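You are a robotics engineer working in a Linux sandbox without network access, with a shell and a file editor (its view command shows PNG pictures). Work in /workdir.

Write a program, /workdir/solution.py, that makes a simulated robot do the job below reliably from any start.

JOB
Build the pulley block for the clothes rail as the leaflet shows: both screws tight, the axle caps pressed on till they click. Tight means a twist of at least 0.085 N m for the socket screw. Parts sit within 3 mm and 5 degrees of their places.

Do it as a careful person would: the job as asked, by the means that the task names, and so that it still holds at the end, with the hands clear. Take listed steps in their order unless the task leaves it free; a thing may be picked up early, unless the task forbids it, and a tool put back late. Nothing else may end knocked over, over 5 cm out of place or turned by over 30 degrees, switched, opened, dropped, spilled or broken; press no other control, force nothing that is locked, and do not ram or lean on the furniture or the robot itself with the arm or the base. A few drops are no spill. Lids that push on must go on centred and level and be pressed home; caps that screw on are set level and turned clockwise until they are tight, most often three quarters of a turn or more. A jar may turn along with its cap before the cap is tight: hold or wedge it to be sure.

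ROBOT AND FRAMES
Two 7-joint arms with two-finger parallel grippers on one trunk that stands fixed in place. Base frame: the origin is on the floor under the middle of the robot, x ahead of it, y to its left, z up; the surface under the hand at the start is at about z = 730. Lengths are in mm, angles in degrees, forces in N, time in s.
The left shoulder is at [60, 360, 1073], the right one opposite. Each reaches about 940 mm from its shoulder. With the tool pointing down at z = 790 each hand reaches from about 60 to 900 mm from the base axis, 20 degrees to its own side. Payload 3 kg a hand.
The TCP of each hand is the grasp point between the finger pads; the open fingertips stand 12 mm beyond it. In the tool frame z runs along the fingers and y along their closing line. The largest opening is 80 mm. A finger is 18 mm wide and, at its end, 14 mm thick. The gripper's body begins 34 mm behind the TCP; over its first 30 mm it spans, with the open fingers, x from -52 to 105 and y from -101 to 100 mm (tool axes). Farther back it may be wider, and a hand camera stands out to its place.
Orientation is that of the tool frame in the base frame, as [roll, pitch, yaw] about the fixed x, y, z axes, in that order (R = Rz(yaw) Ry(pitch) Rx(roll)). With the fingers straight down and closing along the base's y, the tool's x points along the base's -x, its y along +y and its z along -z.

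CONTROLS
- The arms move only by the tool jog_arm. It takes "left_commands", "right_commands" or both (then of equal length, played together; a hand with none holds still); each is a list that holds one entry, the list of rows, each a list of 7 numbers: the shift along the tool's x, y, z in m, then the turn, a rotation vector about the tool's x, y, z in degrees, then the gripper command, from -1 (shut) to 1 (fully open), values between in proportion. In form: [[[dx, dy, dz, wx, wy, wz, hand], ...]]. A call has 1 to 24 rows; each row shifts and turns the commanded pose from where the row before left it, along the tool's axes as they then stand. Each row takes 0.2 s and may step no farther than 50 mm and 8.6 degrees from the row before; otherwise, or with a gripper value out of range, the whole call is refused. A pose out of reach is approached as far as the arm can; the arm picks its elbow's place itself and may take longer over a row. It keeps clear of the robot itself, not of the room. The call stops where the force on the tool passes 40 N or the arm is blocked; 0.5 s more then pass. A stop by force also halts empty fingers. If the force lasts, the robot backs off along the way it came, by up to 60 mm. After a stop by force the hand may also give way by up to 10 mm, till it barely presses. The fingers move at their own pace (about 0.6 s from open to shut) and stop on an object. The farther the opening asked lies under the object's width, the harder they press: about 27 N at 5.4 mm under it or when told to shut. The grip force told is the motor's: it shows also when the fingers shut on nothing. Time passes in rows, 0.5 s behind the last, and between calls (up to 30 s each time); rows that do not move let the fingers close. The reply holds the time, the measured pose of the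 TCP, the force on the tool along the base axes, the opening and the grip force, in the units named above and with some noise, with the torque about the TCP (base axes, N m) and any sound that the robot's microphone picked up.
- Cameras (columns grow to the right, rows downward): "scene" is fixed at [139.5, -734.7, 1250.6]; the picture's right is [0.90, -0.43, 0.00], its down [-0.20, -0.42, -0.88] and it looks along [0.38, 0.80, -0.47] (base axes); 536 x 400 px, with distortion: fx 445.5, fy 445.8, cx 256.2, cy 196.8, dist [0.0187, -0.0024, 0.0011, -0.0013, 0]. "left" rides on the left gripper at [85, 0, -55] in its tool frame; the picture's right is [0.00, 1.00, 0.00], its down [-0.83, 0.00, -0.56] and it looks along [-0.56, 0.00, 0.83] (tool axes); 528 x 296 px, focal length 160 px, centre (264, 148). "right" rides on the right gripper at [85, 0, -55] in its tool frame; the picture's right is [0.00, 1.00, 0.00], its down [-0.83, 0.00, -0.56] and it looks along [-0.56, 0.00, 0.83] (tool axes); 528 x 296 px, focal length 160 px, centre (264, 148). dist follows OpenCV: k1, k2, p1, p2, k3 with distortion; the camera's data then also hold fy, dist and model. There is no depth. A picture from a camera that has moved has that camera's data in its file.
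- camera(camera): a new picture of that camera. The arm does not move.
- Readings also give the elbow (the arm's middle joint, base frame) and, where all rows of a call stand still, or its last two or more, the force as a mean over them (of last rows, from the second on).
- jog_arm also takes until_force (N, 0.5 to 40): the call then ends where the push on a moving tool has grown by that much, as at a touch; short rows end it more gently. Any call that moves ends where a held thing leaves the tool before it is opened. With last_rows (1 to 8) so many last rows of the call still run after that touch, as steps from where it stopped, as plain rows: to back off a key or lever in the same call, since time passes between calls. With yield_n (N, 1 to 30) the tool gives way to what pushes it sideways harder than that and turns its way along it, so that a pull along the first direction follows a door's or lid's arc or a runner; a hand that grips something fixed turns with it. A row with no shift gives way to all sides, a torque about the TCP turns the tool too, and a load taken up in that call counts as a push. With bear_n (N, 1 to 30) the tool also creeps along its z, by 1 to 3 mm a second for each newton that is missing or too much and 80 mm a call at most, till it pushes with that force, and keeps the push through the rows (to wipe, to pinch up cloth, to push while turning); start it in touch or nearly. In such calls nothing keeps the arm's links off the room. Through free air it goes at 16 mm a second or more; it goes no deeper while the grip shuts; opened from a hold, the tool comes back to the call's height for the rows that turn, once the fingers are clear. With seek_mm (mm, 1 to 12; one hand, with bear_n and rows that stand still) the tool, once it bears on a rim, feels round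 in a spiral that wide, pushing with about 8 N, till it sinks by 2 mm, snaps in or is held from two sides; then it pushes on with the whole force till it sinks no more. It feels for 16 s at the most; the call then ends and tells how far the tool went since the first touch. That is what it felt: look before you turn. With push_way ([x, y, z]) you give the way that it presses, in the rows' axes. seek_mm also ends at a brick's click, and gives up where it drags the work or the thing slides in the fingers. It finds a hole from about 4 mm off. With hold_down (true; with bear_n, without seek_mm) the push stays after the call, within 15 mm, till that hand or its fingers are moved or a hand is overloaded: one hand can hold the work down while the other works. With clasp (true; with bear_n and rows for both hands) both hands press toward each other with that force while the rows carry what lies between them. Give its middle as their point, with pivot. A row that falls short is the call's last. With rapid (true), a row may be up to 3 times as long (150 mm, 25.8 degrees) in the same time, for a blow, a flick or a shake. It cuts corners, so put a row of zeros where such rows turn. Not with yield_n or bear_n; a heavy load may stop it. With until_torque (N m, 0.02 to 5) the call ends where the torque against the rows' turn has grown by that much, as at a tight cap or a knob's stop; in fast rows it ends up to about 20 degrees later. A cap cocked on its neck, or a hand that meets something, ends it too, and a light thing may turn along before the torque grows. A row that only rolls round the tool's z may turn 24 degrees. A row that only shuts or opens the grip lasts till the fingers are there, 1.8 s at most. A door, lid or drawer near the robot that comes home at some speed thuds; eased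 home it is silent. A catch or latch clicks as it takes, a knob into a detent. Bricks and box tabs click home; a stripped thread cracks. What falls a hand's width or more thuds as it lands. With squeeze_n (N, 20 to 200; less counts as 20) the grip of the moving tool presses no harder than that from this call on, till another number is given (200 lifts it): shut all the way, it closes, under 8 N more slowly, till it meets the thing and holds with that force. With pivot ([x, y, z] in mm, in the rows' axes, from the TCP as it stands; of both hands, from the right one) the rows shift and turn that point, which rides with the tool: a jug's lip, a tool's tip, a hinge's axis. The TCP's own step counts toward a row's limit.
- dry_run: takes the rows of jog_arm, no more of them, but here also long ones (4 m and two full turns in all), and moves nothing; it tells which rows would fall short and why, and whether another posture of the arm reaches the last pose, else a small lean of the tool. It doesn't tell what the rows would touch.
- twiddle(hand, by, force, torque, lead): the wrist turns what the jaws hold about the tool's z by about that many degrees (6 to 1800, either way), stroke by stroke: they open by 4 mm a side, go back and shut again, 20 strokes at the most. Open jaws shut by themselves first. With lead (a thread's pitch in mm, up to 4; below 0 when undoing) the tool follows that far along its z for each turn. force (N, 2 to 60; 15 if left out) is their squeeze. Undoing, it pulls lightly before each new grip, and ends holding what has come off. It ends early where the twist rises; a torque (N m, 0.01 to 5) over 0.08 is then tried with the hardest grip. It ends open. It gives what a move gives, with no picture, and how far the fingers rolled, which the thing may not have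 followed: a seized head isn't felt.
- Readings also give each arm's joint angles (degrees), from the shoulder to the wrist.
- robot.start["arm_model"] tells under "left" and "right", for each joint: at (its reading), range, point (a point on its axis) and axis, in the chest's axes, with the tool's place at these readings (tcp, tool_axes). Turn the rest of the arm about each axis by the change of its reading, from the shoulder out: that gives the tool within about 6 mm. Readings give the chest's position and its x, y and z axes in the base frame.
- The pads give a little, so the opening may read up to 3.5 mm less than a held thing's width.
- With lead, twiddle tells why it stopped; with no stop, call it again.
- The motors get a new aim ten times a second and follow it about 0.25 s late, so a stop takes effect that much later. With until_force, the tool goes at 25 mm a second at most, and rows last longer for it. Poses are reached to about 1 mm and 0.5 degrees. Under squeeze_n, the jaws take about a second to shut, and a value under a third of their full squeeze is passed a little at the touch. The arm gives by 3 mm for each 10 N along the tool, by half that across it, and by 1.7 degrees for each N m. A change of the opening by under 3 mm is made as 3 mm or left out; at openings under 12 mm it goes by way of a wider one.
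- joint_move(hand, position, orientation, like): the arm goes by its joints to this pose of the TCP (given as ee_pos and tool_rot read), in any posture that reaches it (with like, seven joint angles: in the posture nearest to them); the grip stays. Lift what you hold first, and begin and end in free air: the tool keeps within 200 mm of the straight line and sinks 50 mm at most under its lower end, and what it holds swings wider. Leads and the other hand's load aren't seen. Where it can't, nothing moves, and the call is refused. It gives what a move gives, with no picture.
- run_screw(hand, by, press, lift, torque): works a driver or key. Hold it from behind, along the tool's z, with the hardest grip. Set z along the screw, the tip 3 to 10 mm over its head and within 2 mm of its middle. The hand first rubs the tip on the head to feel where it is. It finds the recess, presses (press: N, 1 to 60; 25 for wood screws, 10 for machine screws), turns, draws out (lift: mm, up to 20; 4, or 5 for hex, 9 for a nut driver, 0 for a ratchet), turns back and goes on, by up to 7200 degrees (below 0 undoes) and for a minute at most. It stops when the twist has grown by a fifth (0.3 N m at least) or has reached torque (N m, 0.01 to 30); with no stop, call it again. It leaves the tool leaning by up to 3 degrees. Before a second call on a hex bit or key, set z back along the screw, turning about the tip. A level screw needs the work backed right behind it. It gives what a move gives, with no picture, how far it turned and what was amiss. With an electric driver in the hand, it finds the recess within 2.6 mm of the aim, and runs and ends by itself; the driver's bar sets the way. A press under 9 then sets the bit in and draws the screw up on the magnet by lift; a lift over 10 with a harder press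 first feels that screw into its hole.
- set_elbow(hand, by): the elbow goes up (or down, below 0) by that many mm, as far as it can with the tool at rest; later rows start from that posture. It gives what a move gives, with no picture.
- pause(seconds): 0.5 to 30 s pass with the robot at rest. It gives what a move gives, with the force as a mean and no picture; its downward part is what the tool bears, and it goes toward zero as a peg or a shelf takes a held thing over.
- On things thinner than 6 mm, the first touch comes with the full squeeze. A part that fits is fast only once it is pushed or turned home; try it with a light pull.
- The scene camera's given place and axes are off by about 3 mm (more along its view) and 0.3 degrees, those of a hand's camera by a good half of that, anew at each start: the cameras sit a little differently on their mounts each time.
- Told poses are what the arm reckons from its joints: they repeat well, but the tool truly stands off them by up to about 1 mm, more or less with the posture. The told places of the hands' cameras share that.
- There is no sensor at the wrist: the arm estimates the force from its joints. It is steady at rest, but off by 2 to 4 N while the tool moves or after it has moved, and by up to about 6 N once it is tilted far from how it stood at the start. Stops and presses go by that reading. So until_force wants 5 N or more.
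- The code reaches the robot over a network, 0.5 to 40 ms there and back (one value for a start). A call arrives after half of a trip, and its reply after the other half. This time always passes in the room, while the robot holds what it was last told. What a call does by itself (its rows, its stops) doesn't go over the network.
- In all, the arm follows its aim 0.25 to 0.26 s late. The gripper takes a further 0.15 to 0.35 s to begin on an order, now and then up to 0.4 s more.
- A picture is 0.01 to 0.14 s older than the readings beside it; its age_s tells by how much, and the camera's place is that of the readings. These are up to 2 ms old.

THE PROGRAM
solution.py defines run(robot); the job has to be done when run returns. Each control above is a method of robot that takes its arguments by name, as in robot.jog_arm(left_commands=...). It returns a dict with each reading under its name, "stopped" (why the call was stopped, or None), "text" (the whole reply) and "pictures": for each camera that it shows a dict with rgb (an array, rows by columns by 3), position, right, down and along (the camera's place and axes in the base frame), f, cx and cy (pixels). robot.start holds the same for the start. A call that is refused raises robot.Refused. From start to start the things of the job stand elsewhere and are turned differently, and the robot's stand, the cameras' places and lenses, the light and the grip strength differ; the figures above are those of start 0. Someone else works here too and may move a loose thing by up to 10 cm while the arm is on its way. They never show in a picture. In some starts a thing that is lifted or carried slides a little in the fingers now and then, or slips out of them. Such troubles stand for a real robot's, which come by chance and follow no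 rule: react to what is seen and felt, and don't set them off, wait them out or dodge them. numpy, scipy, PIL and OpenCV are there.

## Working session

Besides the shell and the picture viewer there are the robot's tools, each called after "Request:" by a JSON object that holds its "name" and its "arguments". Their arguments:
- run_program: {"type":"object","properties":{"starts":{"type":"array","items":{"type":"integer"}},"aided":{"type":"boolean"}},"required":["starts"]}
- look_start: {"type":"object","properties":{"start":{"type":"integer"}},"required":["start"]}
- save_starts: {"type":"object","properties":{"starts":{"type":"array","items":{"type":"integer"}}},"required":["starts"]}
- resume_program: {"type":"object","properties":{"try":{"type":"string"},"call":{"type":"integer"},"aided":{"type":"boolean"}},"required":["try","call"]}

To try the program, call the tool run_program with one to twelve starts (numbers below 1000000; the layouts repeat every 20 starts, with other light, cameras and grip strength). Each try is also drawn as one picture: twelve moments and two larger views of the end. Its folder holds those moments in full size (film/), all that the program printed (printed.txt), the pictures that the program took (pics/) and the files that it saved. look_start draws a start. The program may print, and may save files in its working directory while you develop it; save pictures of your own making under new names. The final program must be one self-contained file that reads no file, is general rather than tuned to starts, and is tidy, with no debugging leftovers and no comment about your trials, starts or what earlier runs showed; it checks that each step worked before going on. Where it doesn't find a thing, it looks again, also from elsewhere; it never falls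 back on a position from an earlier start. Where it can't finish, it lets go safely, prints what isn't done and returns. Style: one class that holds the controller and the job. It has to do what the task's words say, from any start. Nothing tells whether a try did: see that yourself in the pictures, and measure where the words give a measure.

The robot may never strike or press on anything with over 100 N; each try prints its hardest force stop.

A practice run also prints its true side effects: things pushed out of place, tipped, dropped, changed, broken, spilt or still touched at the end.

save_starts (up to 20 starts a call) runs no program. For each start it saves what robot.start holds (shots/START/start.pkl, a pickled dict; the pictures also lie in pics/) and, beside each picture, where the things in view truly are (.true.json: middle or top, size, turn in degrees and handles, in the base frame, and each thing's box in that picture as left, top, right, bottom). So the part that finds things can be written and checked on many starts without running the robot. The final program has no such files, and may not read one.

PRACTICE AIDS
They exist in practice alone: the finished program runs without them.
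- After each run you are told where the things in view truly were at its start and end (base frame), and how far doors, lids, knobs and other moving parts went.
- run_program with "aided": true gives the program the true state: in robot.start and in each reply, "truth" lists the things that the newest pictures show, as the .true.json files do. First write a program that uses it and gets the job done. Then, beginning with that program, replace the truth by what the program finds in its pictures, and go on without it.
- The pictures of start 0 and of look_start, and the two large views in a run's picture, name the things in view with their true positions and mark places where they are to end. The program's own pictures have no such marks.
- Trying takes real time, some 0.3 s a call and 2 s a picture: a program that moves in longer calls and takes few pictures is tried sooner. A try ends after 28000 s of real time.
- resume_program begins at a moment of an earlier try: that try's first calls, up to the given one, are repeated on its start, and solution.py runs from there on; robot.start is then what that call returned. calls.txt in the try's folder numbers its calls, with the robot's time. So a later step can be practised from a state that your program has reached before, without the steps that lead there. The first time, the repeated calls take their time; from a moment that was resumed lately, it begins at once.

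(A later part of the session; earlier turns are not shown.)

```bash
cd /workdir/dev; cat p1.py
```

```text
"""Builds the pulley block for the clothes rail. Lengths are in mm and angles in degrees."""
import itertools
from types import SimpleNamespace as Record

import cv2
import numpy as np
from scipy.ndimage import distance_transform_edt, maximum_filter1d
from scipy.spatial.distance import cdist
from scipy.spatial.transform import Rotation


TABLE, BOARD = 730, 742


def pose(position=(0, 0, 0), yaw=0, pitch=0, roll=0):
    matrix = np.eye(4)
    matrix[:3, :3] = Rotation.from_euler('xyz', [roll, pitch, yaw], degrees=True).as_matrix()
    matrix[:3, 3] = position
    return matrix


def carry(matrix, points):
    return np.asarray(points, float) @ matrix[:3, :3].T + matrix[:3, 3]


def nudged(matrix, change):
    """Shift a pose (mm) and turn it about its own origin (degrees), in the outer frame's axes."""
    result = matrix.copy()
    result[:3, :3] = Rotation.from_rotvec(change[3:6], degrees=True).as_matrix() @ matrix[:3, :3]
    result[:3, 3] += change[:3]
    return result


def offset(start, end):
    """The change by which one pose is nudged into another."""
    turn = Rotation.from_matrix(end[:3, :3] @ start[:3, :3].T).as_rotvec(degrees=True)
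    return np.r_[end[:3, 3] - start[:3, 3], turn]


def slab(x, y, z, radius=0):
    """An upright prism with rounded corners, given by its spans."""
    return (np.mean(x), np.mean(y), np.ptp(x) / 2, np.ptp(y) / 2, radius, *z)


def disc(radius, z, x=0, y=0):
    return (x, y, radius, radius, radius, *z)


def prism_distance(prisms, points, longer=0):
    x, y, half_x, half_y, radius, low, high = prisms.T
    dx = np.abs(points[..., 0, None] - x) - half_x + radius
    dy = np.abs(points[..., 1, None] - y) - half_y + radius
    side = np.hypot(np.maximum(dx, 0), np.maximum(dy, 0)) + np.minimum(np.maximum(dx, dy), 0) - radius
    end = np.maximum(low - points[..., 2, None], points[..., 2, None] - high) - longer
    return (np.hypot(np.maximum(side, 0), np.maximum(end, 0)) + np.minimum(np.maximum(side, end), 0)).min(-1)


def distance(body, points):
    """Signed distance of points, in the body's own frame, from its surface."""
    outside = prism_distance(body.solids, points)
    if len(body.holes):
        return np.maximum(outside, -prism_distance(body.holes, points, longer=0.5))
    return outside


def outline(prism, spacing):
    """Points round a prism's foot and the directions of its rim there."""
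    x, y, half_x, half_y, radius, low, _ = prism
    angles = np.radians([np.linspace(a, a + 90, 13) for a in (0, 90, 180, 270)])
    corners = np.array([[1, 1], [-1, 1], [-1, -1], [1, -1]]) * [half_x - radius, half_y - radius]
    path = (corners[:, None] + radius * np.stack([np.cos(angles), np.sin(angles)], -1)).reshape(-1, 2)
    path = np.vstack([path, path[:1]]) + [x, y]
    length = np.r_[0, np.cumsum(np.linalg.norm(np.diff(path, axis=0), axis=1))]
    count = max(12, int(length[-1] / spacing))
    marks = (np.arange(count) + 0.5) * length[-1] / count
    behind, ahead = (np.stack([np.interp(marks + d, length, path[:, 0]), np.interp(marks + d, length, path[:, 1]),
                               np.full(count, low)], -1) for d in (-0.2, 0.2))
    return (behind + ahead) / 2, (ahead - behind) * length[-1] / count / 0.4


def shape(solids, holes=(), spacing=1.5, **facts):
    """A body of upright prisms with prisms cut out of it, and points along all their rims."""
    body = Record(solids=np.array(solids, float), holes=np.array(holes, float).reshape(-1, 7), spacing=spacing, **facts)
    body.outlines = [(prism, *outline(prism, spacing)) for prism in [*body.solids, *body.holes]]
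    body.rims = np.vstack([points + [0, 0, lift] for prism, points, _ in body.outlines for lift in (0, prism[6] - prism[5])])
    body.steps = np.vstack([steps for _, _, steps in body.outlines for _ in range(2)])
    on_surface = np.abs(distance(body, body.rims)) < 0.2
    body.rims, body.steps = body.rims[on_surface], body.steps[on_surface]
    body.radius = np.linalg.norm(body.rims, axis=1).max()
    return body


def visible_edges(body, to_camera):
    """The rims and upright contours of a body that a camera can see: points and steps along them."""
    eye = np.linalg.inv(to_camera)[:3, 3]
    points, steps = [body.rims], [body.steps]
    for x, y, half_x, half_y, radius, low, high in body.solids:
        corners = np.array([[1, 1], [-1, 1], [-1, -1], [1, -1]]) * [half_x - radius, half_y - radius] + [x, y]
        if radius:
            rays = eye[:2] - corners
            gaps = np.maximum(np.linalg.norm(rays, axis=1), radius)
            angles = np.arctan2(rays[:, 1], rays[:, 0]) + np.outer([1, -1], np.arccos(radius / gaps))
            corners = np.unique((corners + radius * np.stack([np.cos(angles), np.sin(angles)], -1)).reshape(-1, 2), axis=0)
        count = max(1, round((high - low) / body.spacing))
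        heights = low + (np.arange(count) + 0.5) * (high - low) / count
        lines = np.array([[*corner, z] for corner in corners for z in heights])
        lines = lines[np.abs(distance(body, lines)) < 0.05]
        points.append(lines)
        steps.append(np.tile([0, 0, (high - low) / count], (len(lines), 1)))
    points, steps = np.vstack(points), np.vstack(steps)
    rays = eye - points
    rays /= np.linalg.norm(rays, axis=1, keepdims=True)
    marks = np.r_[0.6, np.arange(1.5, min(2 * body.radius, 45), 1.5)]
    seen = distance(body, points[:, None] + rays[:, None] * marks[:, None]).min(1) > -0.1
    return points[seen], steps[seen]


def pixels(view, points):
    """Where points in the camera's frame lie in the picture."""
    return points[..., :2] / np.maximum(points[..., 2:], 1) * view.focal + view.centre


def sample(image, spots):
    flat = spots.reshape(-1, spots.shape[-2], 2).astype(np.float32)
    values = cv2.remap(image, flat, None, cv2.INTER_LINEAR, borderMode=cv2.BORDER_CONSTANT)
    return values.reshape(spots.shape[:-1] + image.shape[2:])


def heights_at(terrain, points):
    rows = np.clip(np.rint(points[..., 0]).astype(int), 0, terrain.shape[0] - 1)
    columns = np.clip(np.rint(points[..., 1]).astype(int) + terrain.shape[1] // 2, 0, terrain.shape[1] - 1)
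    return terrain[rows, columns]


def prism_corners(prism):
    foot = outline(prism, 3)[0]
    return np.vstack([foot, foot + [0, 0, prism[6] - prism[5]]])


def stamp(terrain, body, place):
    """Raise the terrain, a map of heights with a cell for each square millimetre, to cover a body."""
    for prism in body.solids:
        points = carry(place, prism_corners(prism))
        cells = np.rint(points[:, 1::-1] + [terrain.shape[1] // 2, 0]).astype(np.int32)
        low, high = np.clip([cells.min(0), cells.max(0) + 1], [[0], [1]], np.array(terrain.shape[::-1]) - [[1], [0]])
        patch = terrain[low[1]:high[1], low[0]:high[0]]
        cover = cv2.fillConvexPoly(np.zeros_like(patch), cv2.convexHull((cells - low).astype(np.int32)), points[:, 2].max())
        np.maximum(patch, cover, out=patch)


def hide(mask, view, points):
    """Blank the part of a picture that some points in the base frame enclose."""
    spots = pixels(view, carry(np.linalg.inv(view.camera), points))
    cv2.fillConvexPoly(mask, cv2.convexHull(np.clip(np.rint(spots), -4000, 4000).astype(np.int32)), 0)


def hide_body(mask, view, body, place, margin):
    for prism in body.solids:
        hide(mask, view, carry(place, prism_corners(prism + margin * np.array([0, 0, 1, 1, 1, -1, 1]))))


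def drawn_edges(view, body, to_camera, terrain=None):
    """Visible edge points of a body with their pixels, normals and weights in the picture."""
    points, steps = visible_edges(body, to_camera)
    spots = pixels(view, carry(to_camera, points))
    along = pixels(view, carry(to_camera, points + steps)) - spots
    lengths = np.linalg.norm(along, axis=1) + 1e-6
    normals = along[:, ::-1] * [1, -1] / lengths[:, None]
    overlap = np.exp(-0.5 * cdist(spots, spots, 'sqeuclidean') / 1.2 ** 2) * (normals @ normals.T) ** 2 @ lengths
    weights = lengths / np.maximum(1, overlap / 3)
    if terrain is not None:
        world = carry(view.camera @ to_camera, points)
        rays = world[:, None] + (view.camera[:3, 3] - world)[:, None] * np.linspace(0.005, 0.6, 50)[:, None]
        weights = weights * (heights_at(terrain, rays) < rays[..., 2] + 2).all(1)
    return Record(points=points, spots=spots, normals=normals, weights=weights)


def ramp(values, low, high):
    return np.clip((values - low) / (high - low), 0, 1)


def colour_maps(view, board_colour):
    """How much each pixel looks like each of the parts' materials, judged against the board."""
    logs = np.log(view.image + 6) - board_colour
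    red, blue = logs[..., 0] - logs[..., 1], logs[..., 2] - logs[..., 1]
    window = int(np.clip(75 * view.focal / (view.camera[2, 3] - TABLE), 20, 100)) * 2 + 1
    around = np.log(cv2.medianBlur(view.image.astype(np.uint8), window) + 6.0) - board_colour
    bright = logs[..., 1] - around[..., 1]
    neutral = ramp(np.abs(red - blue), 0.4, 0.2) * ramp(np.abs(red + blue - 0.1), 0.3, 0.2)
    unlike = np.linalg.norm(logs - around - bright[..., None], axis=2)
    maps = {'red': ramp(red + blue, 0.25, 0.45) * ramp(red, 0.3, 0.5),
            'blue': ramp(blue, 0.14, 0.28),
            'yellow': np.maximum(ramp(red + blue, -0.05, -0.25), ramp(bright, 0.5, 0.8) * ramp(red + blue, 0.06, 0)),
            'white': ramp(bright, 0.15, 0.4) * neutral,
            'black': ramp(bright, -0.15, -0.45) * neutral,
            'steel': np.maximum(ramp(np.abs(bright), 0.1, 0.3), ramp(unlike, 0.05, 0.12)) * neutral,
            'wood': ramp(bright, 0.1, 0.3) * ramp(red - blue, 0.15, 0.25)}
    return {name: values.astype(np.float32) for name, values in maps.items()}


def edge_support(views, body, place, shifts=np.zeros((1, 3)), reach=1.0, terrain=None):
    """For each shift of a body, the share of its edges in view that the pictures show, and their length."""
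    shown, length = np.zeros(len(shifts)), np.zeros(len(shifts))
    for view in views:
        to_view = np.linalg.inv(view.camera)
        edges = drawn_edges(view, body, to_view @ place, terrain)
        spots = pixels(view, carry(to_view, carry(place, edges.points) + shifts[:, None]))
        sides = spots + reach * edges.normals, spots - reach * edges.normals
        first, second = (sample(view.image, side) for side in sides)
        contrast = (((first - second) / (first + second + 20)) ** 2).sum(-1)
        support = contrast / (contrast + 0.12 ** 2 * reach)
        if view.colours:
            support *= 0.5 + 0.5 * np.maximum(*(sample(view.colours[body.colour], side) for side in sides))
        weights = edges.weights * (sample(view.clear, spots) > 0.99)
        shown += (support * weights).sum(1)
        length += weights.sum(1)
    return shown / (length + 10), length


def fit_edges(pairs, relative, spread, widths=(2.0, 1.0, 0.7), terrain=None):
    """Find the parameters under which the bodies' edges lie on the pictures' edges.

    pairs: (view, body); relative(parameters): each body's pose in its camera; spread: how far
    each parameter may be off; widths: the search range of each round, in pixels.
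    """
    spread = np.asarray(spread, float)
    free = np.flatnonzero(spread)
    found = np.zeros(len(spread))
    for width in widths:
        offsets = np.arange(-3 * width - 1, 3 * width + 1.01, 0.25)
        moved = [relative(found + 0.01 * spread[k] * np.eye(len(spread))[k]) for k in free]
        slopes, profiles, weights = [], [], []
        for index, ((view, body), to_camera) in enumerate(zip(pairs, relative(found))):
            edges = drawn_edges(view, body, to_camera, terrain)
            slopes.append(np.stack([((pixels(view, carry(poses[index], edges.points)) - edges.spots) * edges.normals).sum(1)
                                    for poses in moved], 1) * 100)
            colours = sample(view.image, edges.spots[:, None] + edges.normals[:, None] * offsets[:, None])
            rises = (colours[:, 4:] - colours[:, :-4]) / (colours.mean(1, keepdims=True) + 10)
            profiles.append(np.linalg.norm(rises, axis=2))
            weights.append(edges.weights * (sample(view.clear, edges.spots) > 0.99))
        slopes, profiles, weights = np.vstack(slopes), np.vstack(profiles), np.concatenate(weights)
        offsets, before = offsets[2:-2], found[free] / spread[free]
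        change = np.zeros(len(free))
        for _ in range(12):
            near = np.exp(-0.5 * ((offsets - (slopes @ change)[:, None]) / width) ** 2)
            votes = (profiles / 0.12) ** 4 * near + 1e-9
            targets = votes @ offsets / votes.sum(1)
            strength = (profiles * near).max(1)
            trust = weights * strength ** 2 / (strength ** 2 + 0.15 ** 2)
            trust = trust / (1 + ((targets - slopes @ change) / width) ** 2) / width ** 2 * 0.2
            change = np.linalg.solve((slopes.T * trust) @ slopes + np.eye(len(free)), slopes.T @ (trust * targets) - before)
        found[free] += change * spread[free]
    return found


def lean_of(place):
    """The angle between a pose's z axis and the vertical."""
    return np.degrees(np.arccos(np.clip(place[2, 2], -1, 1)))


def grid(span, step):
    marks = np.arange(-(span // step), span // step + 1) * step
    return np.array([(x, y, 0.0) for x in marks for y in marks])


def settle_on_edges(views, body, place, spread, terrain):
    """Refine a pose; gives it with the share and the length of its edges that the pictures show."""
    spread = [*spread[:5], 0 if body.round and lean_of(place) % 180 < 1 else spread[5]]
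    change = fit_edges([(view, body) for view in views],
                       lambda change: [np.linalg.inv(view.camera) @ nudged(place, change) for view in views],
                       spread, terrain=terrain)
    place = nudged(place, change)
    share, length = edge_support(views, body, place, terrain=terrain)
    return Record(body=body, place=place, middle=carry(place, body.middle), share=share[0],
                  merit=(share[0] - 0.3) * length[0] ** 0.5, seat=None, level=not spread[3])


def confirm(views, body, place, terrain, span=3):
    """Find a body within a few millimetres of a pose that it is expected to have."""
    shifts = grid(span, 1)
    best = shifts[np.argmax(edge_support(views, body, place, shifts, terrain=terrain)[0])]
    return settle_on_edges(views, body, nudged(place, [*best, 0, 0, 0]), [2, 2, 0.5, 0, 0, 3], terrain)


def sits_at(views, fit, place, play, terrain):
    """Whether a body that was found near a seat is in it, and not beside it or askew on the rim of a pocket."""
    if np.linalg.norm(fit.place[:3, 3] - place[:3, 3]) > play:
        return False
    return not fit.body.pocketed or lean_of(settle_on_edges(views, fit.body, fit.place, [1, 1, 1.5, 6, 6, 2], terrain).place) < 5.3


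def recognise(views, body, near, terrain, span, axis=None):
    """Find how a body rests near a point: standing, lying, upside down or leaning on something. Its axis may be known."""
    rests, leans = body.rests, body.leans
    if axis is not None:
        along = pose(yaw=np.degrees(np.arctan2(axis[1], axis[0])), pitch=np.degrees(np.arccos(axis[2])))
        rests, leans = [rest for rest in rests if abs(rest[:3, 2] @ axis) > 0.97], [along, along @ pose(pitch=180)]
    ground = cv2.erode(terrain, np.ones((5, 5)))
    uneven = np.ptp(heights_at(terrain, near + grid(body.radius + 3, 3))) > 3
    step = np.mean([np.linalg.norm(view.camera[:3, 3] - near) / view.focal for view in views]) * 1.5
    shifts, guesses = grid(span, step), []
    for stable, attitude in [(True, a) for a in rests] + [(False, a) for a in leans if uneven or not rests]:
        rims, places = carry(attitude, body.rims), near - carry(attitude, body.middle) + shifts
        places[:, 2] = (heights_at(ground, rims[::2] + places[:, None]) - rims[::2, 2]).max(1)
        place = nudged(attitude, [*np.median(places, 0), 0, 0, 0])
        share, length = edge_support(views, body, place, places - place[:3, 3], reach=1.8)
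        merits = (share - 0.3) * length ** 0.5
        guesses.append((merits.max(), stable, nudged(attitude, [*places[np.argmax(merits)], 0, 0, 0])))
    guesses.sort(key=lambda guess: -guess[0])
    fits = [settle_on_edges(views, body, place, [3, 3, 0.5, 0, 0, 8], terrain)
            for _, _, place in [guess for guess in guesses if guess[1]][:4]]
    for _, _, place in [guess for guess in guesses if not guess[1]][:4]:
        fit = settle_on_edges(views, body, place, [3, 3, 3, 8, 8, 8], terrain)
        fit.merit *= 0.92
        if all(abs(lean_of(fit.place) - lean_of(rest)) > 8 for rest in rests):
            fits.append(fit)
    fits.sort(key=lambda fit: -fit.merit)
    fits[0].rivals = fits[1:]  # DEV
    return fits[0]


def fit_held(view, body, tool, hold):
    """How a thing sits in the fingers, from a picture: it may have slid down between the pads and tilted."""
    pads, slides = tool @ pose((0, 0, 5)), np.r_[0, np.arange(2.5, 12.5, 0.5)]
    shares, lengths = edge_support([view], body, tool @ hold, np.outer(slides, [0, 0, -1]))
    slide = slides[np.argmax(shares * (lengths + 10) / (lengths[0] + 10) + 0.05 * (slides == 0))]
    guess = np.linalg.inv(pads) @ raised(tool @ hold, -slide)
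    change = fit_edges([(view, body)], lambda change: [np.linalg.inv(view.camera) @ pads @ nudged(np.eye(4), change) @ guess],
                       [0.7, 0.7, 0.5, 2, 2, 0] if slide else [0.7, 0.7, 0, 0, 0, 0], (2, 1.4, 1, 0.7))
    return np.linalg.inv(tool) @ pads @ nudged(np.eye(4), change) @ guess


def fit_tip(view, body, tool, hold, slack):
    """How a thin rod sits in the fingers, from where a picture shows its tip.

    The rod is told by being unlike its background, as its highlight would pass for an edge. A swing
    toward or away from the camera is harder to see than one across, and counts only beyond a slack angle.
    """
    logs = np.log(view.image + 6) - np.log(cv2.medianBlur(np.uint8(view.image), 15) + 6.0)
    bright = logs.mean(2)
    unlike = np.float32(np.tanh(np.hypot(np.linalg.norm(logs - bright[..., None], axis=2) / 0.12, bright / 0.5)))
    to_camera, (radius, end) = np.linalg.inv(view.camera) @ tool, body.tip
    pivot, tip = carry(hold, [(0, 0, body.grip), (0, 0, end)])
    ways = np.array([np.cross(hold[:3, 2], [0, 1, 0]), [0, 1, 0]])
    swings = np.mgrid[-9:10:0.2, -4:4:0.2].reshape(2, -1).T
    around = np.mgrid[-6:6.1:0.5, -6:6.1:0.5].reshape(2, -1).T
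    outside = np.hypot(around[:, 0], 1.3 * np.minimum(around[:, 1], 0)) - radius * view.focal / carry(to_camera, tip)[2]
    pattern = -outside * np.exp(-0.5 * (outside / 1.2) ** 2) * np.where(around[:, 1] > 0, 0.4, 1)
    pattern /= np.where(pattern > 0, pattern[pattern > 0].sum(), -pattern[pattern < 0].sum())
    likeness = sample(unlike, pixels(view, carry(to_camera, tip + swings @ ways))[:, None] + around) @ pattern
    swing = swings[np.argmax(likeness - 0.001 * (swings ** 2).sum(1))]
    fit_tip.last = swing, likeness.max()  # DEV
    angles = np.degrees(swing / (body.grip - end))
    turn = np.cross(angles * [abs(angles[0]) > slack, abs(swing[1]) > 0.7] @ ways, hold[:3, 2])
    return nudged(pose(pivot), [0, 0, 0, *turn]) @ pose(-pivot) @ hold


def news_in(view, earlier):
    """How much each pixel of a picture differs from an earlier one that was taken from about the same place."""
    rows, columns = np.indices(view.clear.shape)
    rays = np.dstack([(np.dstack([columns, rows]) - view.centre) / view.focal, np.ones(rows.shape)])
    spots = pixels(earlier, carry(np.linalg.inv(earlier.camera) @ view.camera, 230 * rays))
    now, before, window = np.log(view.image + 6), np.log(sample(earlier.image, spots) + 6), np.ones((3, 3))
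    now -= cv2.medianBlur(np.uint8(np.clip(128 + 100 * (now - before), 0, 255)), 41) / np.float32(100) - 1.28
    change = np.maximum(now - cv2.dilate(before, window), cv2.erode(before, window) - now).max(2)
    return ramp(change, 0.04, 0.14) * view.clear * sample(earlier.clear, spots)


def favour_news(view, earlier):
    """Play down the colours in a picture wherever an earlier one showed the same."""
    news = cv2.dilate(news_in(view, earlier), np.ones((3, 3)))
    view.colours = {name: colour * (0.25 + 0.75 * news) for name, colour in view.colours.items()}


def trace_rod(views, earlier, near, terrain, chance):
    """Search at random for a short rod that some pictures show and earlier ones do not; votes: in how many it is new."""
    news = [cv2.GaussianBlur(news_in(*pair), (0, 0), 1.2) for pair in zip(views, earlier)]
    ground = cv2.erode(terrain, np.ones((3, 3)))

    def votes(points):
        return sum(sample(change, pixels(view, carry(np.linalg.inv(view.camera), points))) for view, change in zip(views, news))

    cells = np.stack([near + grid(260, 3)] * 3)
    cells[..., 2] = heights_at(ground, cells) + [[4], [13], [23]]
    cells = cells.reshape(-1, 3)[np.argsort(-votes(cells).ravel())[:150]]
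    rods = np.hstack([cells.repeat(150, 0), chance.normal(size=(22500, 3))])
    for scatter in 4, 3, 2, 1.5, 1, 0.6, 0.3, 0:
        rods[:, 3:] /= np.linalg.norm(rods[:, 3:], axis=1, keepdims=True)
        axes = rods[:, None, :3] + rods[:, None, 3:] * np.linspace(-22, 22, 15)[:, None]
        gaps = (axes[..., 2] - heights_at(ground, axes)).min(1) - 1 - 4 * np.hypot(rods[:, 3], rods[:, 4])
        scores = votes(axes).mean(1) - 0.1 * np.maximum(np.abs(gaps) - 1.5, 0)
        rods = rods[np.argsort(-scores)[:150]].repeat(30, 0)
        rods += scatter * chance.normal(size=rods.shape) * [1, 1, 1, 0.05, 0.05, 0.05]
    return Record(middle=rods[0, :3], axis=rods[0, 3:], votes=scores.max())


def colour_peaks(views, body, area, known, count):
    """The cells of an area (rows by columns of base points, 3 mm apart) most like a body in colour."""
    total, seen = np.zeros(area.shape[:2], np.float32), np.zeros(area.shape[:2], np.float32)
    for view in views:
        colour = view.colours[body.colour].copy()
        for other in known:
            if other.body.colour == body.colour:
                hide_body(colour, view, other.body, other.place, 2.5)
        spots = pixels(view, carry(np.linalg.inv(view.camera), area))
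        weight = sample(view.clear, spots) / (((area - view.camera[:3, 3]) ** 2).sum(-1) / 300 ** 2)
        total += sample(colour, spots) * weight
        seen += weight
    likeness = total / (seen + 0.05) * (area[..., 2] < 800)
    size = min(body.radius, 25) / 3
    likeness = cv2.GaussianBlur(likeness, (0, 0), 0.55 * size) - 0.5 * cv2.GaussianBlur(likeness, (0, 0), 1.5 * size)
    peaks = []
    while len(peaks) < count and likeness.max() > 0.06:
        peaks.append(area[np.unravel_index(np.argmax(likeness), likeness.shape)])
        likeness[np.linalg.norm(area - peaks[-1], axis=2) < 1.3 * body.radius] = 0
    return peaks


def best_views(views, point):
    """The pictures in the order of how well they show a point."""
    def drawback(view):
        spot = pixels(view, carry(np.linalg.inv(view.camera), [point]))
        return np.linalg.norm(view.camera[:3, 3] - point) + 1000 * (sample(view.clear, spot)[0] < 0.9)
    return sorted(views, key=drawback)


def hand_view(shot, tool, width, mount, board_colour):
    """A hand camera's picture with the camera's pose and a mask of what the fingers leave clear."""
    told = pose(shot['position'])
    told[:3, :3] = Rotation.from_matrix(np.stack([shot['right'], shot['down'], shot['along']], 1)).as_matrix()
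    view = Record(image=cv2.GaussianBlur(np.float32(shot['rgb']), (0, 0), 0.6), focal=shot['f'],
                  centre=np.array([shot['cx'], shot['cy']]) - 0.5, tool=tool, told=told, camera=told @ mount, colours=None)
    view.clear = np.zeros(view.image.shape[:2], np.float32)
    view.clear[2:-16, 2:-2] = 1
    for side in 1, -1:
        finger = [[x, side * (width / 2 + y), z] for x in (-11, 11) for y, z in ((-1, 13), (17, 13), (-1, -36), (30, -36))]
        hide(view.clear, view, carry(tool, finger))
    if board_colour is not None:
        view.colours = colour_maps(view, board_colour)
    return view


def colour_of(views, points):
    """The median hue that the pictures show at some points, as logarithms against green."""
    logs = []
    for view in views:
        spots = pixels(view, carry(np.linalg.inv(view.camera), points))
        logs.append(np.log(sample(view.image, spots) + 6)[sample(view.clear, spots) > 0.99])
    logs = np.vstack(logs)
    return np.median(logs - logs[:, 1:2], 0)
```

```bash
cd /workdir/dev; cat p_shapes.py p_hand.py p_bench.py
```

```text
def attitudes(leans, step=20, turn=360):
    return [pose(yaw=yaw, pitch=lean) for lean in leans for yaw in (range(0, turn, step) if lean % 180 else [0])]


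def part(name, colour, solids, holes, **facts):
    """A thing that the robot handles.

    rests and leans: how it may lie on level and on uneven ground; grip: the height on its axis at which
    it is held; width: what the fingers span there; spins: the yaws of the hand on it; turns: the yaws in
    which it fits; stands: whether it keeps upright by itself; two_ended: whether either end may be up;
    tip: the radius and the height of a thin end; pocketed: whether its seat is a pocket;
    clear: the share of its edges that a good picture shows; play: how far from its seat it may seem to be.
    """
    usual = dict(middle=(0, 0, 0), round=True, spins=range(0, 360, 15), turns=range(0, 360, 15), stands=True, two_ended=False, tip=None,
                 pocketed=False, clear=0.35, play=2.5)
    return shape(solids, holes, name=name, colour=colour, **{**usual, **facts})


def sheave(name, colour, radius):
    return part(name, colour, [disc(radius, (5.7, 7.5)), disc(radius, (-7.5, -5.7)), disc(radius - 6, (-5.7, 5.7))],
                [disc(8.2, (-7.5, 7.5))], rests=attitudes([0]) + attitudes([90], 15, 180), leans=attitudes([15, 30, 48], 30),
                grip=1.5, width=2 * radius, two_ended=True)


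PLATE = slab((-26, 26), (-87, 91), (-6, 6), 14)
AXLE_HOLES = [disc(5.2, (-6, 6), y=25), disc(5.2, (-6, 6), y=-25)]
LOWER_CHEEK = part('lower cheek', 'black', [PLATE],
                   AXLE_HOLES + [disc(3, (-6, 2), y=71), disc(3, (-6, 2), y=-65), disc(10.5, (2, 6), y=-65),
                                 slab((-15.3, 15.3), (55.3, 87.5), (2, 6))], spacing=2, round=False)
UPPER_CHEEK = part('upper cheek', 'wood', [PLATE], AXLE_HOLES + [disc(3.3, (-6, 6), y=71), disc(3.3, (-6, 6), y=-65)],
                   rests=[pose(yaw=yaw) for yaw in range(-88, 89, 4)],
                   leans=[pose((0, 0, 0), yaw, *tilt) for yaw in range(-48, 49, 6) for size in (-30, -12, 12, 30) for tilt in ((size, 0), (0, size))],
                   spacing=2, round=False, grip=-2, width=52, spins=(90, 270), turns=[0], play=3.5)
AXLE = part('axle', 'steel', [disc(5, (-22, 22)), disc(4, (-23, 23))], [], rests=attitudes([0, 90], 10, 180), leans=attitudes([40, 55, 72], 15),
            grip=10, width=10, stands=False, two_ended=True)
SCREW = part('socket screw', 'steel', [disc(3, (-23, 17)), disc(5, (17, 23))], [disc(2.6, (19, 23))],
             rests=attitudes([0, 87, 180], 10), leans=attitudes([40, 55, 70, 105, 120, 135], 15), grip=19.3, width=10, stands=False,
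             tip=(3, -22), clear=0.33, play=4.5)
BUSH = part('flanged bush', 'yellow', [disc(12, (-8.75, -6.75)), disc(8, (-6.75, 8.75))], [disc(5.2, (-8.75, 8.75))],
            rests=attitudes([0, 104, 180]), leans=attitudes([20, 40, 75, 140], 30), grip=2.25, width=16)
LARGE_SHEAVE = sheave('large sheave', 'white', 25)
SMALL_SHEAVE = sheave('small sheave', 'red', 20)
SPACER = part('spacer', 'blue', [disc(9.8, (-11, 11))], [disc(3.3, (-11, 11))], rests=attitudes([0]) + attitudes([90], 15, 180),
              leans=attitudes([25, 60], 30), grip=5, width=19.6, two_ended=True, pocketed=True)
CAP = part('axle cap', 'black', [disc(9.3, (-6.5, 4.5)), disc(8, (4.5, 6.5))], [disc(5, (-6.5, 3))],
           rests=attitudes([0, 90, 180]), leans=attitudes([30, 60, 120, 150], 30), grip=2, width=18.6)
EYE = part('hanging eye', 'blue', [slab((-15, 15), (-15, 15), (-11, 11)), disc(15, (-3.5, 3.5), y=32.5)],
           [disc(3.3, (-11, 11)), disc(8, (-3.5, 3.5), y=32.5)],
           rests=[pose(yaw=yaw, pitch=pitch) for yaw in range(0, 360, 15) for pitch in (0, 90)],
           leans=[pose(yaw=yaw, roll=roll) for yaw in range(0, 360, 15) for roll in (-17, 20)],
           middle=(0, 11, 0), round=False, grip=6, width=30, spins=range(0, 360, 90), turns=[0], pocketed=True)
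DRIVER = part('hex screwdriver', 'yellow', [disc(13.2, (-26.5, 35)), disc(10.8, (35, 40)), disc(2.2, (-98, -26.5))], [],
              rests=attitudes([90], 10), leans=attitudes([60, 74, 103, 114], 10), grip=10, width=27, spins=np.arange(22.5, 360, 45),
              stands=False, tip=(2.4, -96.3), play=8)
DRIVER_TIP = (0, 0, -98)

# The bench's frame has its origin on the floor under the middle between the lower cheek's axle holes.
FIXTURES = Record(solids=np.array(
    [slab((-215, 155), (-289, 291), (TABLE, BOARD)),
     slab((-39, 39), (-45, 46), (BOARD, 748)), slab((-9, 9), (-96, 100), (BOARD, 748)), slab((82, 114), (-72, 75), (BOARD, 752)),
     slab((-95, -10), (153, 179), (BOARD, 762)), slab((-45, 35), (-177, -151), (BOARD, 762)), slab((50, 80), (-269, -239), (BOARD, 790))]
    + [slab((178 + (z - TABLE) / 2, 330), (-340, 340), (z, z + 5)) for z in range(TABLE, 995, 5)]))
CHEEKS = [(LOWER_CHEEK, (0, 0, 748)), (UPPER_CHEEK, (98, 0, 758))]
DRIVER_HOME = (65, -254, 844)
RACKED = [(AXLE, (-25, 166, 769)), (AXLE, (-80, 166, 769)), (SCREW, (-30, -164, 769)), (SCREW, (20, -164, 769)), (DRIVER, DRIVER_HOME)]
LOOSE = [EYE, LARGE_SHEAVE, SMALL_SHEAVE, SPACER, BUSH, BUSH, CAP, CAP]
STACK = [(AXLE, (0, 25, 769)), (AXLE, (0, -25, 769)), (BUSH, (0, 25, 762.75)), (BUSH, (0, -25, 762.75)),
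         (LARGE_SHEAVE, (0, 25, 763.5)), (SMALL_SHEAVE, (0, -25, 763.5)), (EYE, (0, 71, 761)), (SPACER, (0, -65, 761))]
COVER_SEAT = (0, 0, 778)
SCREW_SEATS = [(0, 71, 772.5), (0, -65, 772.5)]
CAP_SEATS = [(0, 25, 792), (0, -25, 792)]
TIGHT_HEAD = 790
SIDES = {'left': 1, 'right': -1}
SHOULDERS = {'left': (60, 360), 'right': (60, -360)}
DOWN = np.diag([-1.0, 1, -1, 1])
CAMERA_IN_HAND = (85, 0, -55)
FLANGE_IN_HAND = (0, 0, -207)
FINGERTIP = 12


def tool_pose(position, yaw=0, pitch=0, roll=0):
    """The pose of a hand. Without turns it points down with its camera toward the robot; pitch raises the camera."""
    return pose(position, yaw, pitch, roll) @ DOWN


def raised(place, height):
    return nudged(place, [0, 0, height, 0, 0, 0])


def hop(count):
    """A small step aside for a repeated try; the steps fill a growing disc."""
    return 0.65 * count ** 0.5 * np.array([np.cos(2.4 * count), np.sin(2.4 * count), 0, 0, 0, 0])


def reach_to(hand, point):
    return np.hypot(*(point[:2] - SHOULDERS[hand]))


def easy_yaw(hand, point):
    """The yaw at a point that leaves the wrist in the middle of its range."""
    x, y = point[:2] - SHOULDERS[hand]
    return np.degrees(np.arctan2(y, x)) - 45 * SIDES[hand]


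def tool_angles(hand, tool):
    """Yaw, pitch and roll of a hand, the yaw counted on through the wrist's range."""
    axes = tool @ DOWN
    yaw, pitch, roll = np.degrees(np.arctan2([axes[1, 0], -axes[2, 0], axes[2, 1]], [axes[0, 0], np.hypot(*axes[:2, 0]), axes[2, 2]]))
    easy = easy_yaw(hand, tool[:3, 3])
    return np.array([easy + (yaw - easy + 180) % 360 - 180, pitch, roll])


def box_points(x, y, z, spacing):
    axes = [np.linspace(low, high, int(np.ceil((high - low) / spacing)) + 1) for low, high in (x, y, z)]
    points = np.stack(np.meshgrid(*axes), -1).reshape(-1, 3)
    return points[((points == points.min(0)) | (points == points.max(0))).any(1)]


GRIPPER = np.vstack([box_points((-25, 25), (-104, 104), (-110, -32), 9), box_points((-54, -20), (-27, 27), (-82, -42), 8),
                     box_points((20, 108), (-20, 20), (-102, -46), 8), box_points((-36, 36), (-94, 94), (-152, -106), 12),
                     *(outline(disc(radius, (z, z)), 12)[0] for radius, z in
                       [(48, -98), (48, -125), (48, -150), (48, -175), (110, -190), (110, -230), (110, -270)])])


def hand_points(shut, opened):
    """Points all over a hand whose fingers travel between two openings."""
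    finger = np.vstack([box_points((-9, 9), (shut / 2, opened / 2 + 14), (-10, 12), 4),
                        box_points((-11, 11), (shut / 2, opened / 2 + 26), (-34, -10), 6)])
    return np.vstack([GRIPPER, finger, finger * [1, -1, 1]])


def clearance(terrain, points, place):
    """How far the points of something at a pose are above the terrain."""
    points = carry(place, points)
    return (points[:, 2] - heights_at(terrain, points)).min()


def widened(terrain, margin):
    return cv2.dilate(terrain, np.ones((2 * margin + 1, 2 * margin + 1)))


def room_on(free):
    """For each cell of a terrain, how far it is from the nearest one that is not free."""
    return distance_transform_edt(free[::4, ::4]).repeat(4, 0).repeat(4, 1) * 4
def match_bench(view):
    """The bench's frame, from the dark and the light cheek side by side in a picture; None if they are not in it."""
    xs, ys = np.meshgrid(np.arange(250, 900, 2.0), np.arange(-450, 450, 2.0), indexing='ij')
    area = np.stack([xs, ys, 0 * xs + 759], -1)
    spots = pixels(view, carry(np.linalg.inv(view.camera), area))
    plan, clear = np.log(sample(view.image.mean(2), spots) + 6), sample(view.clear, spots) > 0.99
    plan[~clear] = np.median(plan[clear])
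    plan -= cv2.blur(plan, (41, 41))
    window, matches = grid(110, 2).reshape(111, 111, 3), []
    for yaw in range(-45, 46, 3):
        local = carry(pose(yaw=-yaw), window) + [49, 0, 0]
        masks = [np.float32(distance(body, local - [*home[:2], 0]) < 0) for body, home in CHEEKS]
        dark, light = (cv2.filter2D(np.clip(plan, -0.3, 0.3), -1, mask / mask.sum()) for mask in masks)
        _, score, _, (column, row) = cv2.minMaxLoc(np.minimum(-dark, light))
        matches.append((score, pose([*area[row, column, :2], 0], yaw) @ pose((-49, 0, 0))))
    frame = max(matches, key=lambda match: match[0])[1]
    frame = nudged(frame, fit_edges([(view, body) for body, _ in CHEEKS],
                                    lambda change: [np.linalg.inv(view.camera) @ nudged(frame, change) @ pose(home) for _, home in CHEEKS],
                                    [5, 5, 0, 0, 0, 3], (3, 2, 1)))
    share = min(edge_support([view], body, frame @ pose(home))[0][0] for body, home in CHEEKS)
    match_bench.score = share  # DEV
    return frame if share > 0.48 else None


def fit_mount(views, frame):
    """How a camera is off its told pose, and the bench's frame, from pictures of the cheeks."""
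    def poses(values):
        return [nudged(frame, [*values[6:8], 0, 0, 0, values[8]]) @ pose(CHEEKS[0][1]),
                nudged(frame, [*values[9:12], 0, 0, values[12]]) @ pose(CHEEKS[1][1])]

    def relative(values):
        return [np.linalg.inv(view.told @ nudged(np.eye(4), values[:6])) @ place for view in views for place in poses(values)]

    values = fit_edges([(view, body) for view in views for body, _ in CHEEKS], relative,
                       [2, 2, 2, 0.2, 0.2, 0.2, 3, 3, 1, 3, 3, 0.1, 1], (3, 2, 1, 0.7, 0.7))
    return nudged(np.eye(4), values[:6]), raised(poses(values)[0], -CHEEKS[0][1][2])
```

```bash
cd /workdir; ls runs | tail -14; for s in 171 178 179; do echo == $s; cat runs/026_start$s/printed.txt | cut -c1-150; grep -E "SNAG" runs/026_start$s/log.txt | cut -c1-140; done
```

```text
025_start166
025_start167
026_start168
026_start169
026_start170
026_start171
026_start172
026_start173
026_start174
026_start175
026_start176
026_start177
026_start178
026_start179
== 171
Trying to fit the axle: the fingers closed to 0 mm on the axle
Trying to fit the axle: the hand finds no room at the axle
Trying to fit the axle: the hand finds no room at the axle
Trying to fit the axle: the hand finds no room at the axle
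Trying to fit the hanging eye: the hanging eye slipped from the fingers
The pulley block is built.
  80  163.3 SNAG RuntimeError('the fingers closed to 0 mm on the axle')
  93  184.6 SNAG RuntimeError('the hand finds no room at the axle')
 106  209.2 SNAG RuntimeError('the hand finds no room at the axle')
 119  244.1 SNAG RuntimeError('the hand finds no room at the axle')
 278  493.4 SNAG RuntimeError('the hanging eye slipped from the fingers')
== 178
Trying to fit the axle: the axle slipped from the fingers
The pulley block is built.
  78  143.4 SNAG RuntimeError('the axle slipped from the fingers')
== 179
Trying to fit the large sheave: the large sheave slipped from the fingers
Trying to tighten a screw: the driver missed the socket
The pulley block is built.
 141  235.6 SNAG RuntimeError('the large sheave slipped from the fingers')
 429  792.3 SNAG RuntimeError('the driver missed the socket')
```

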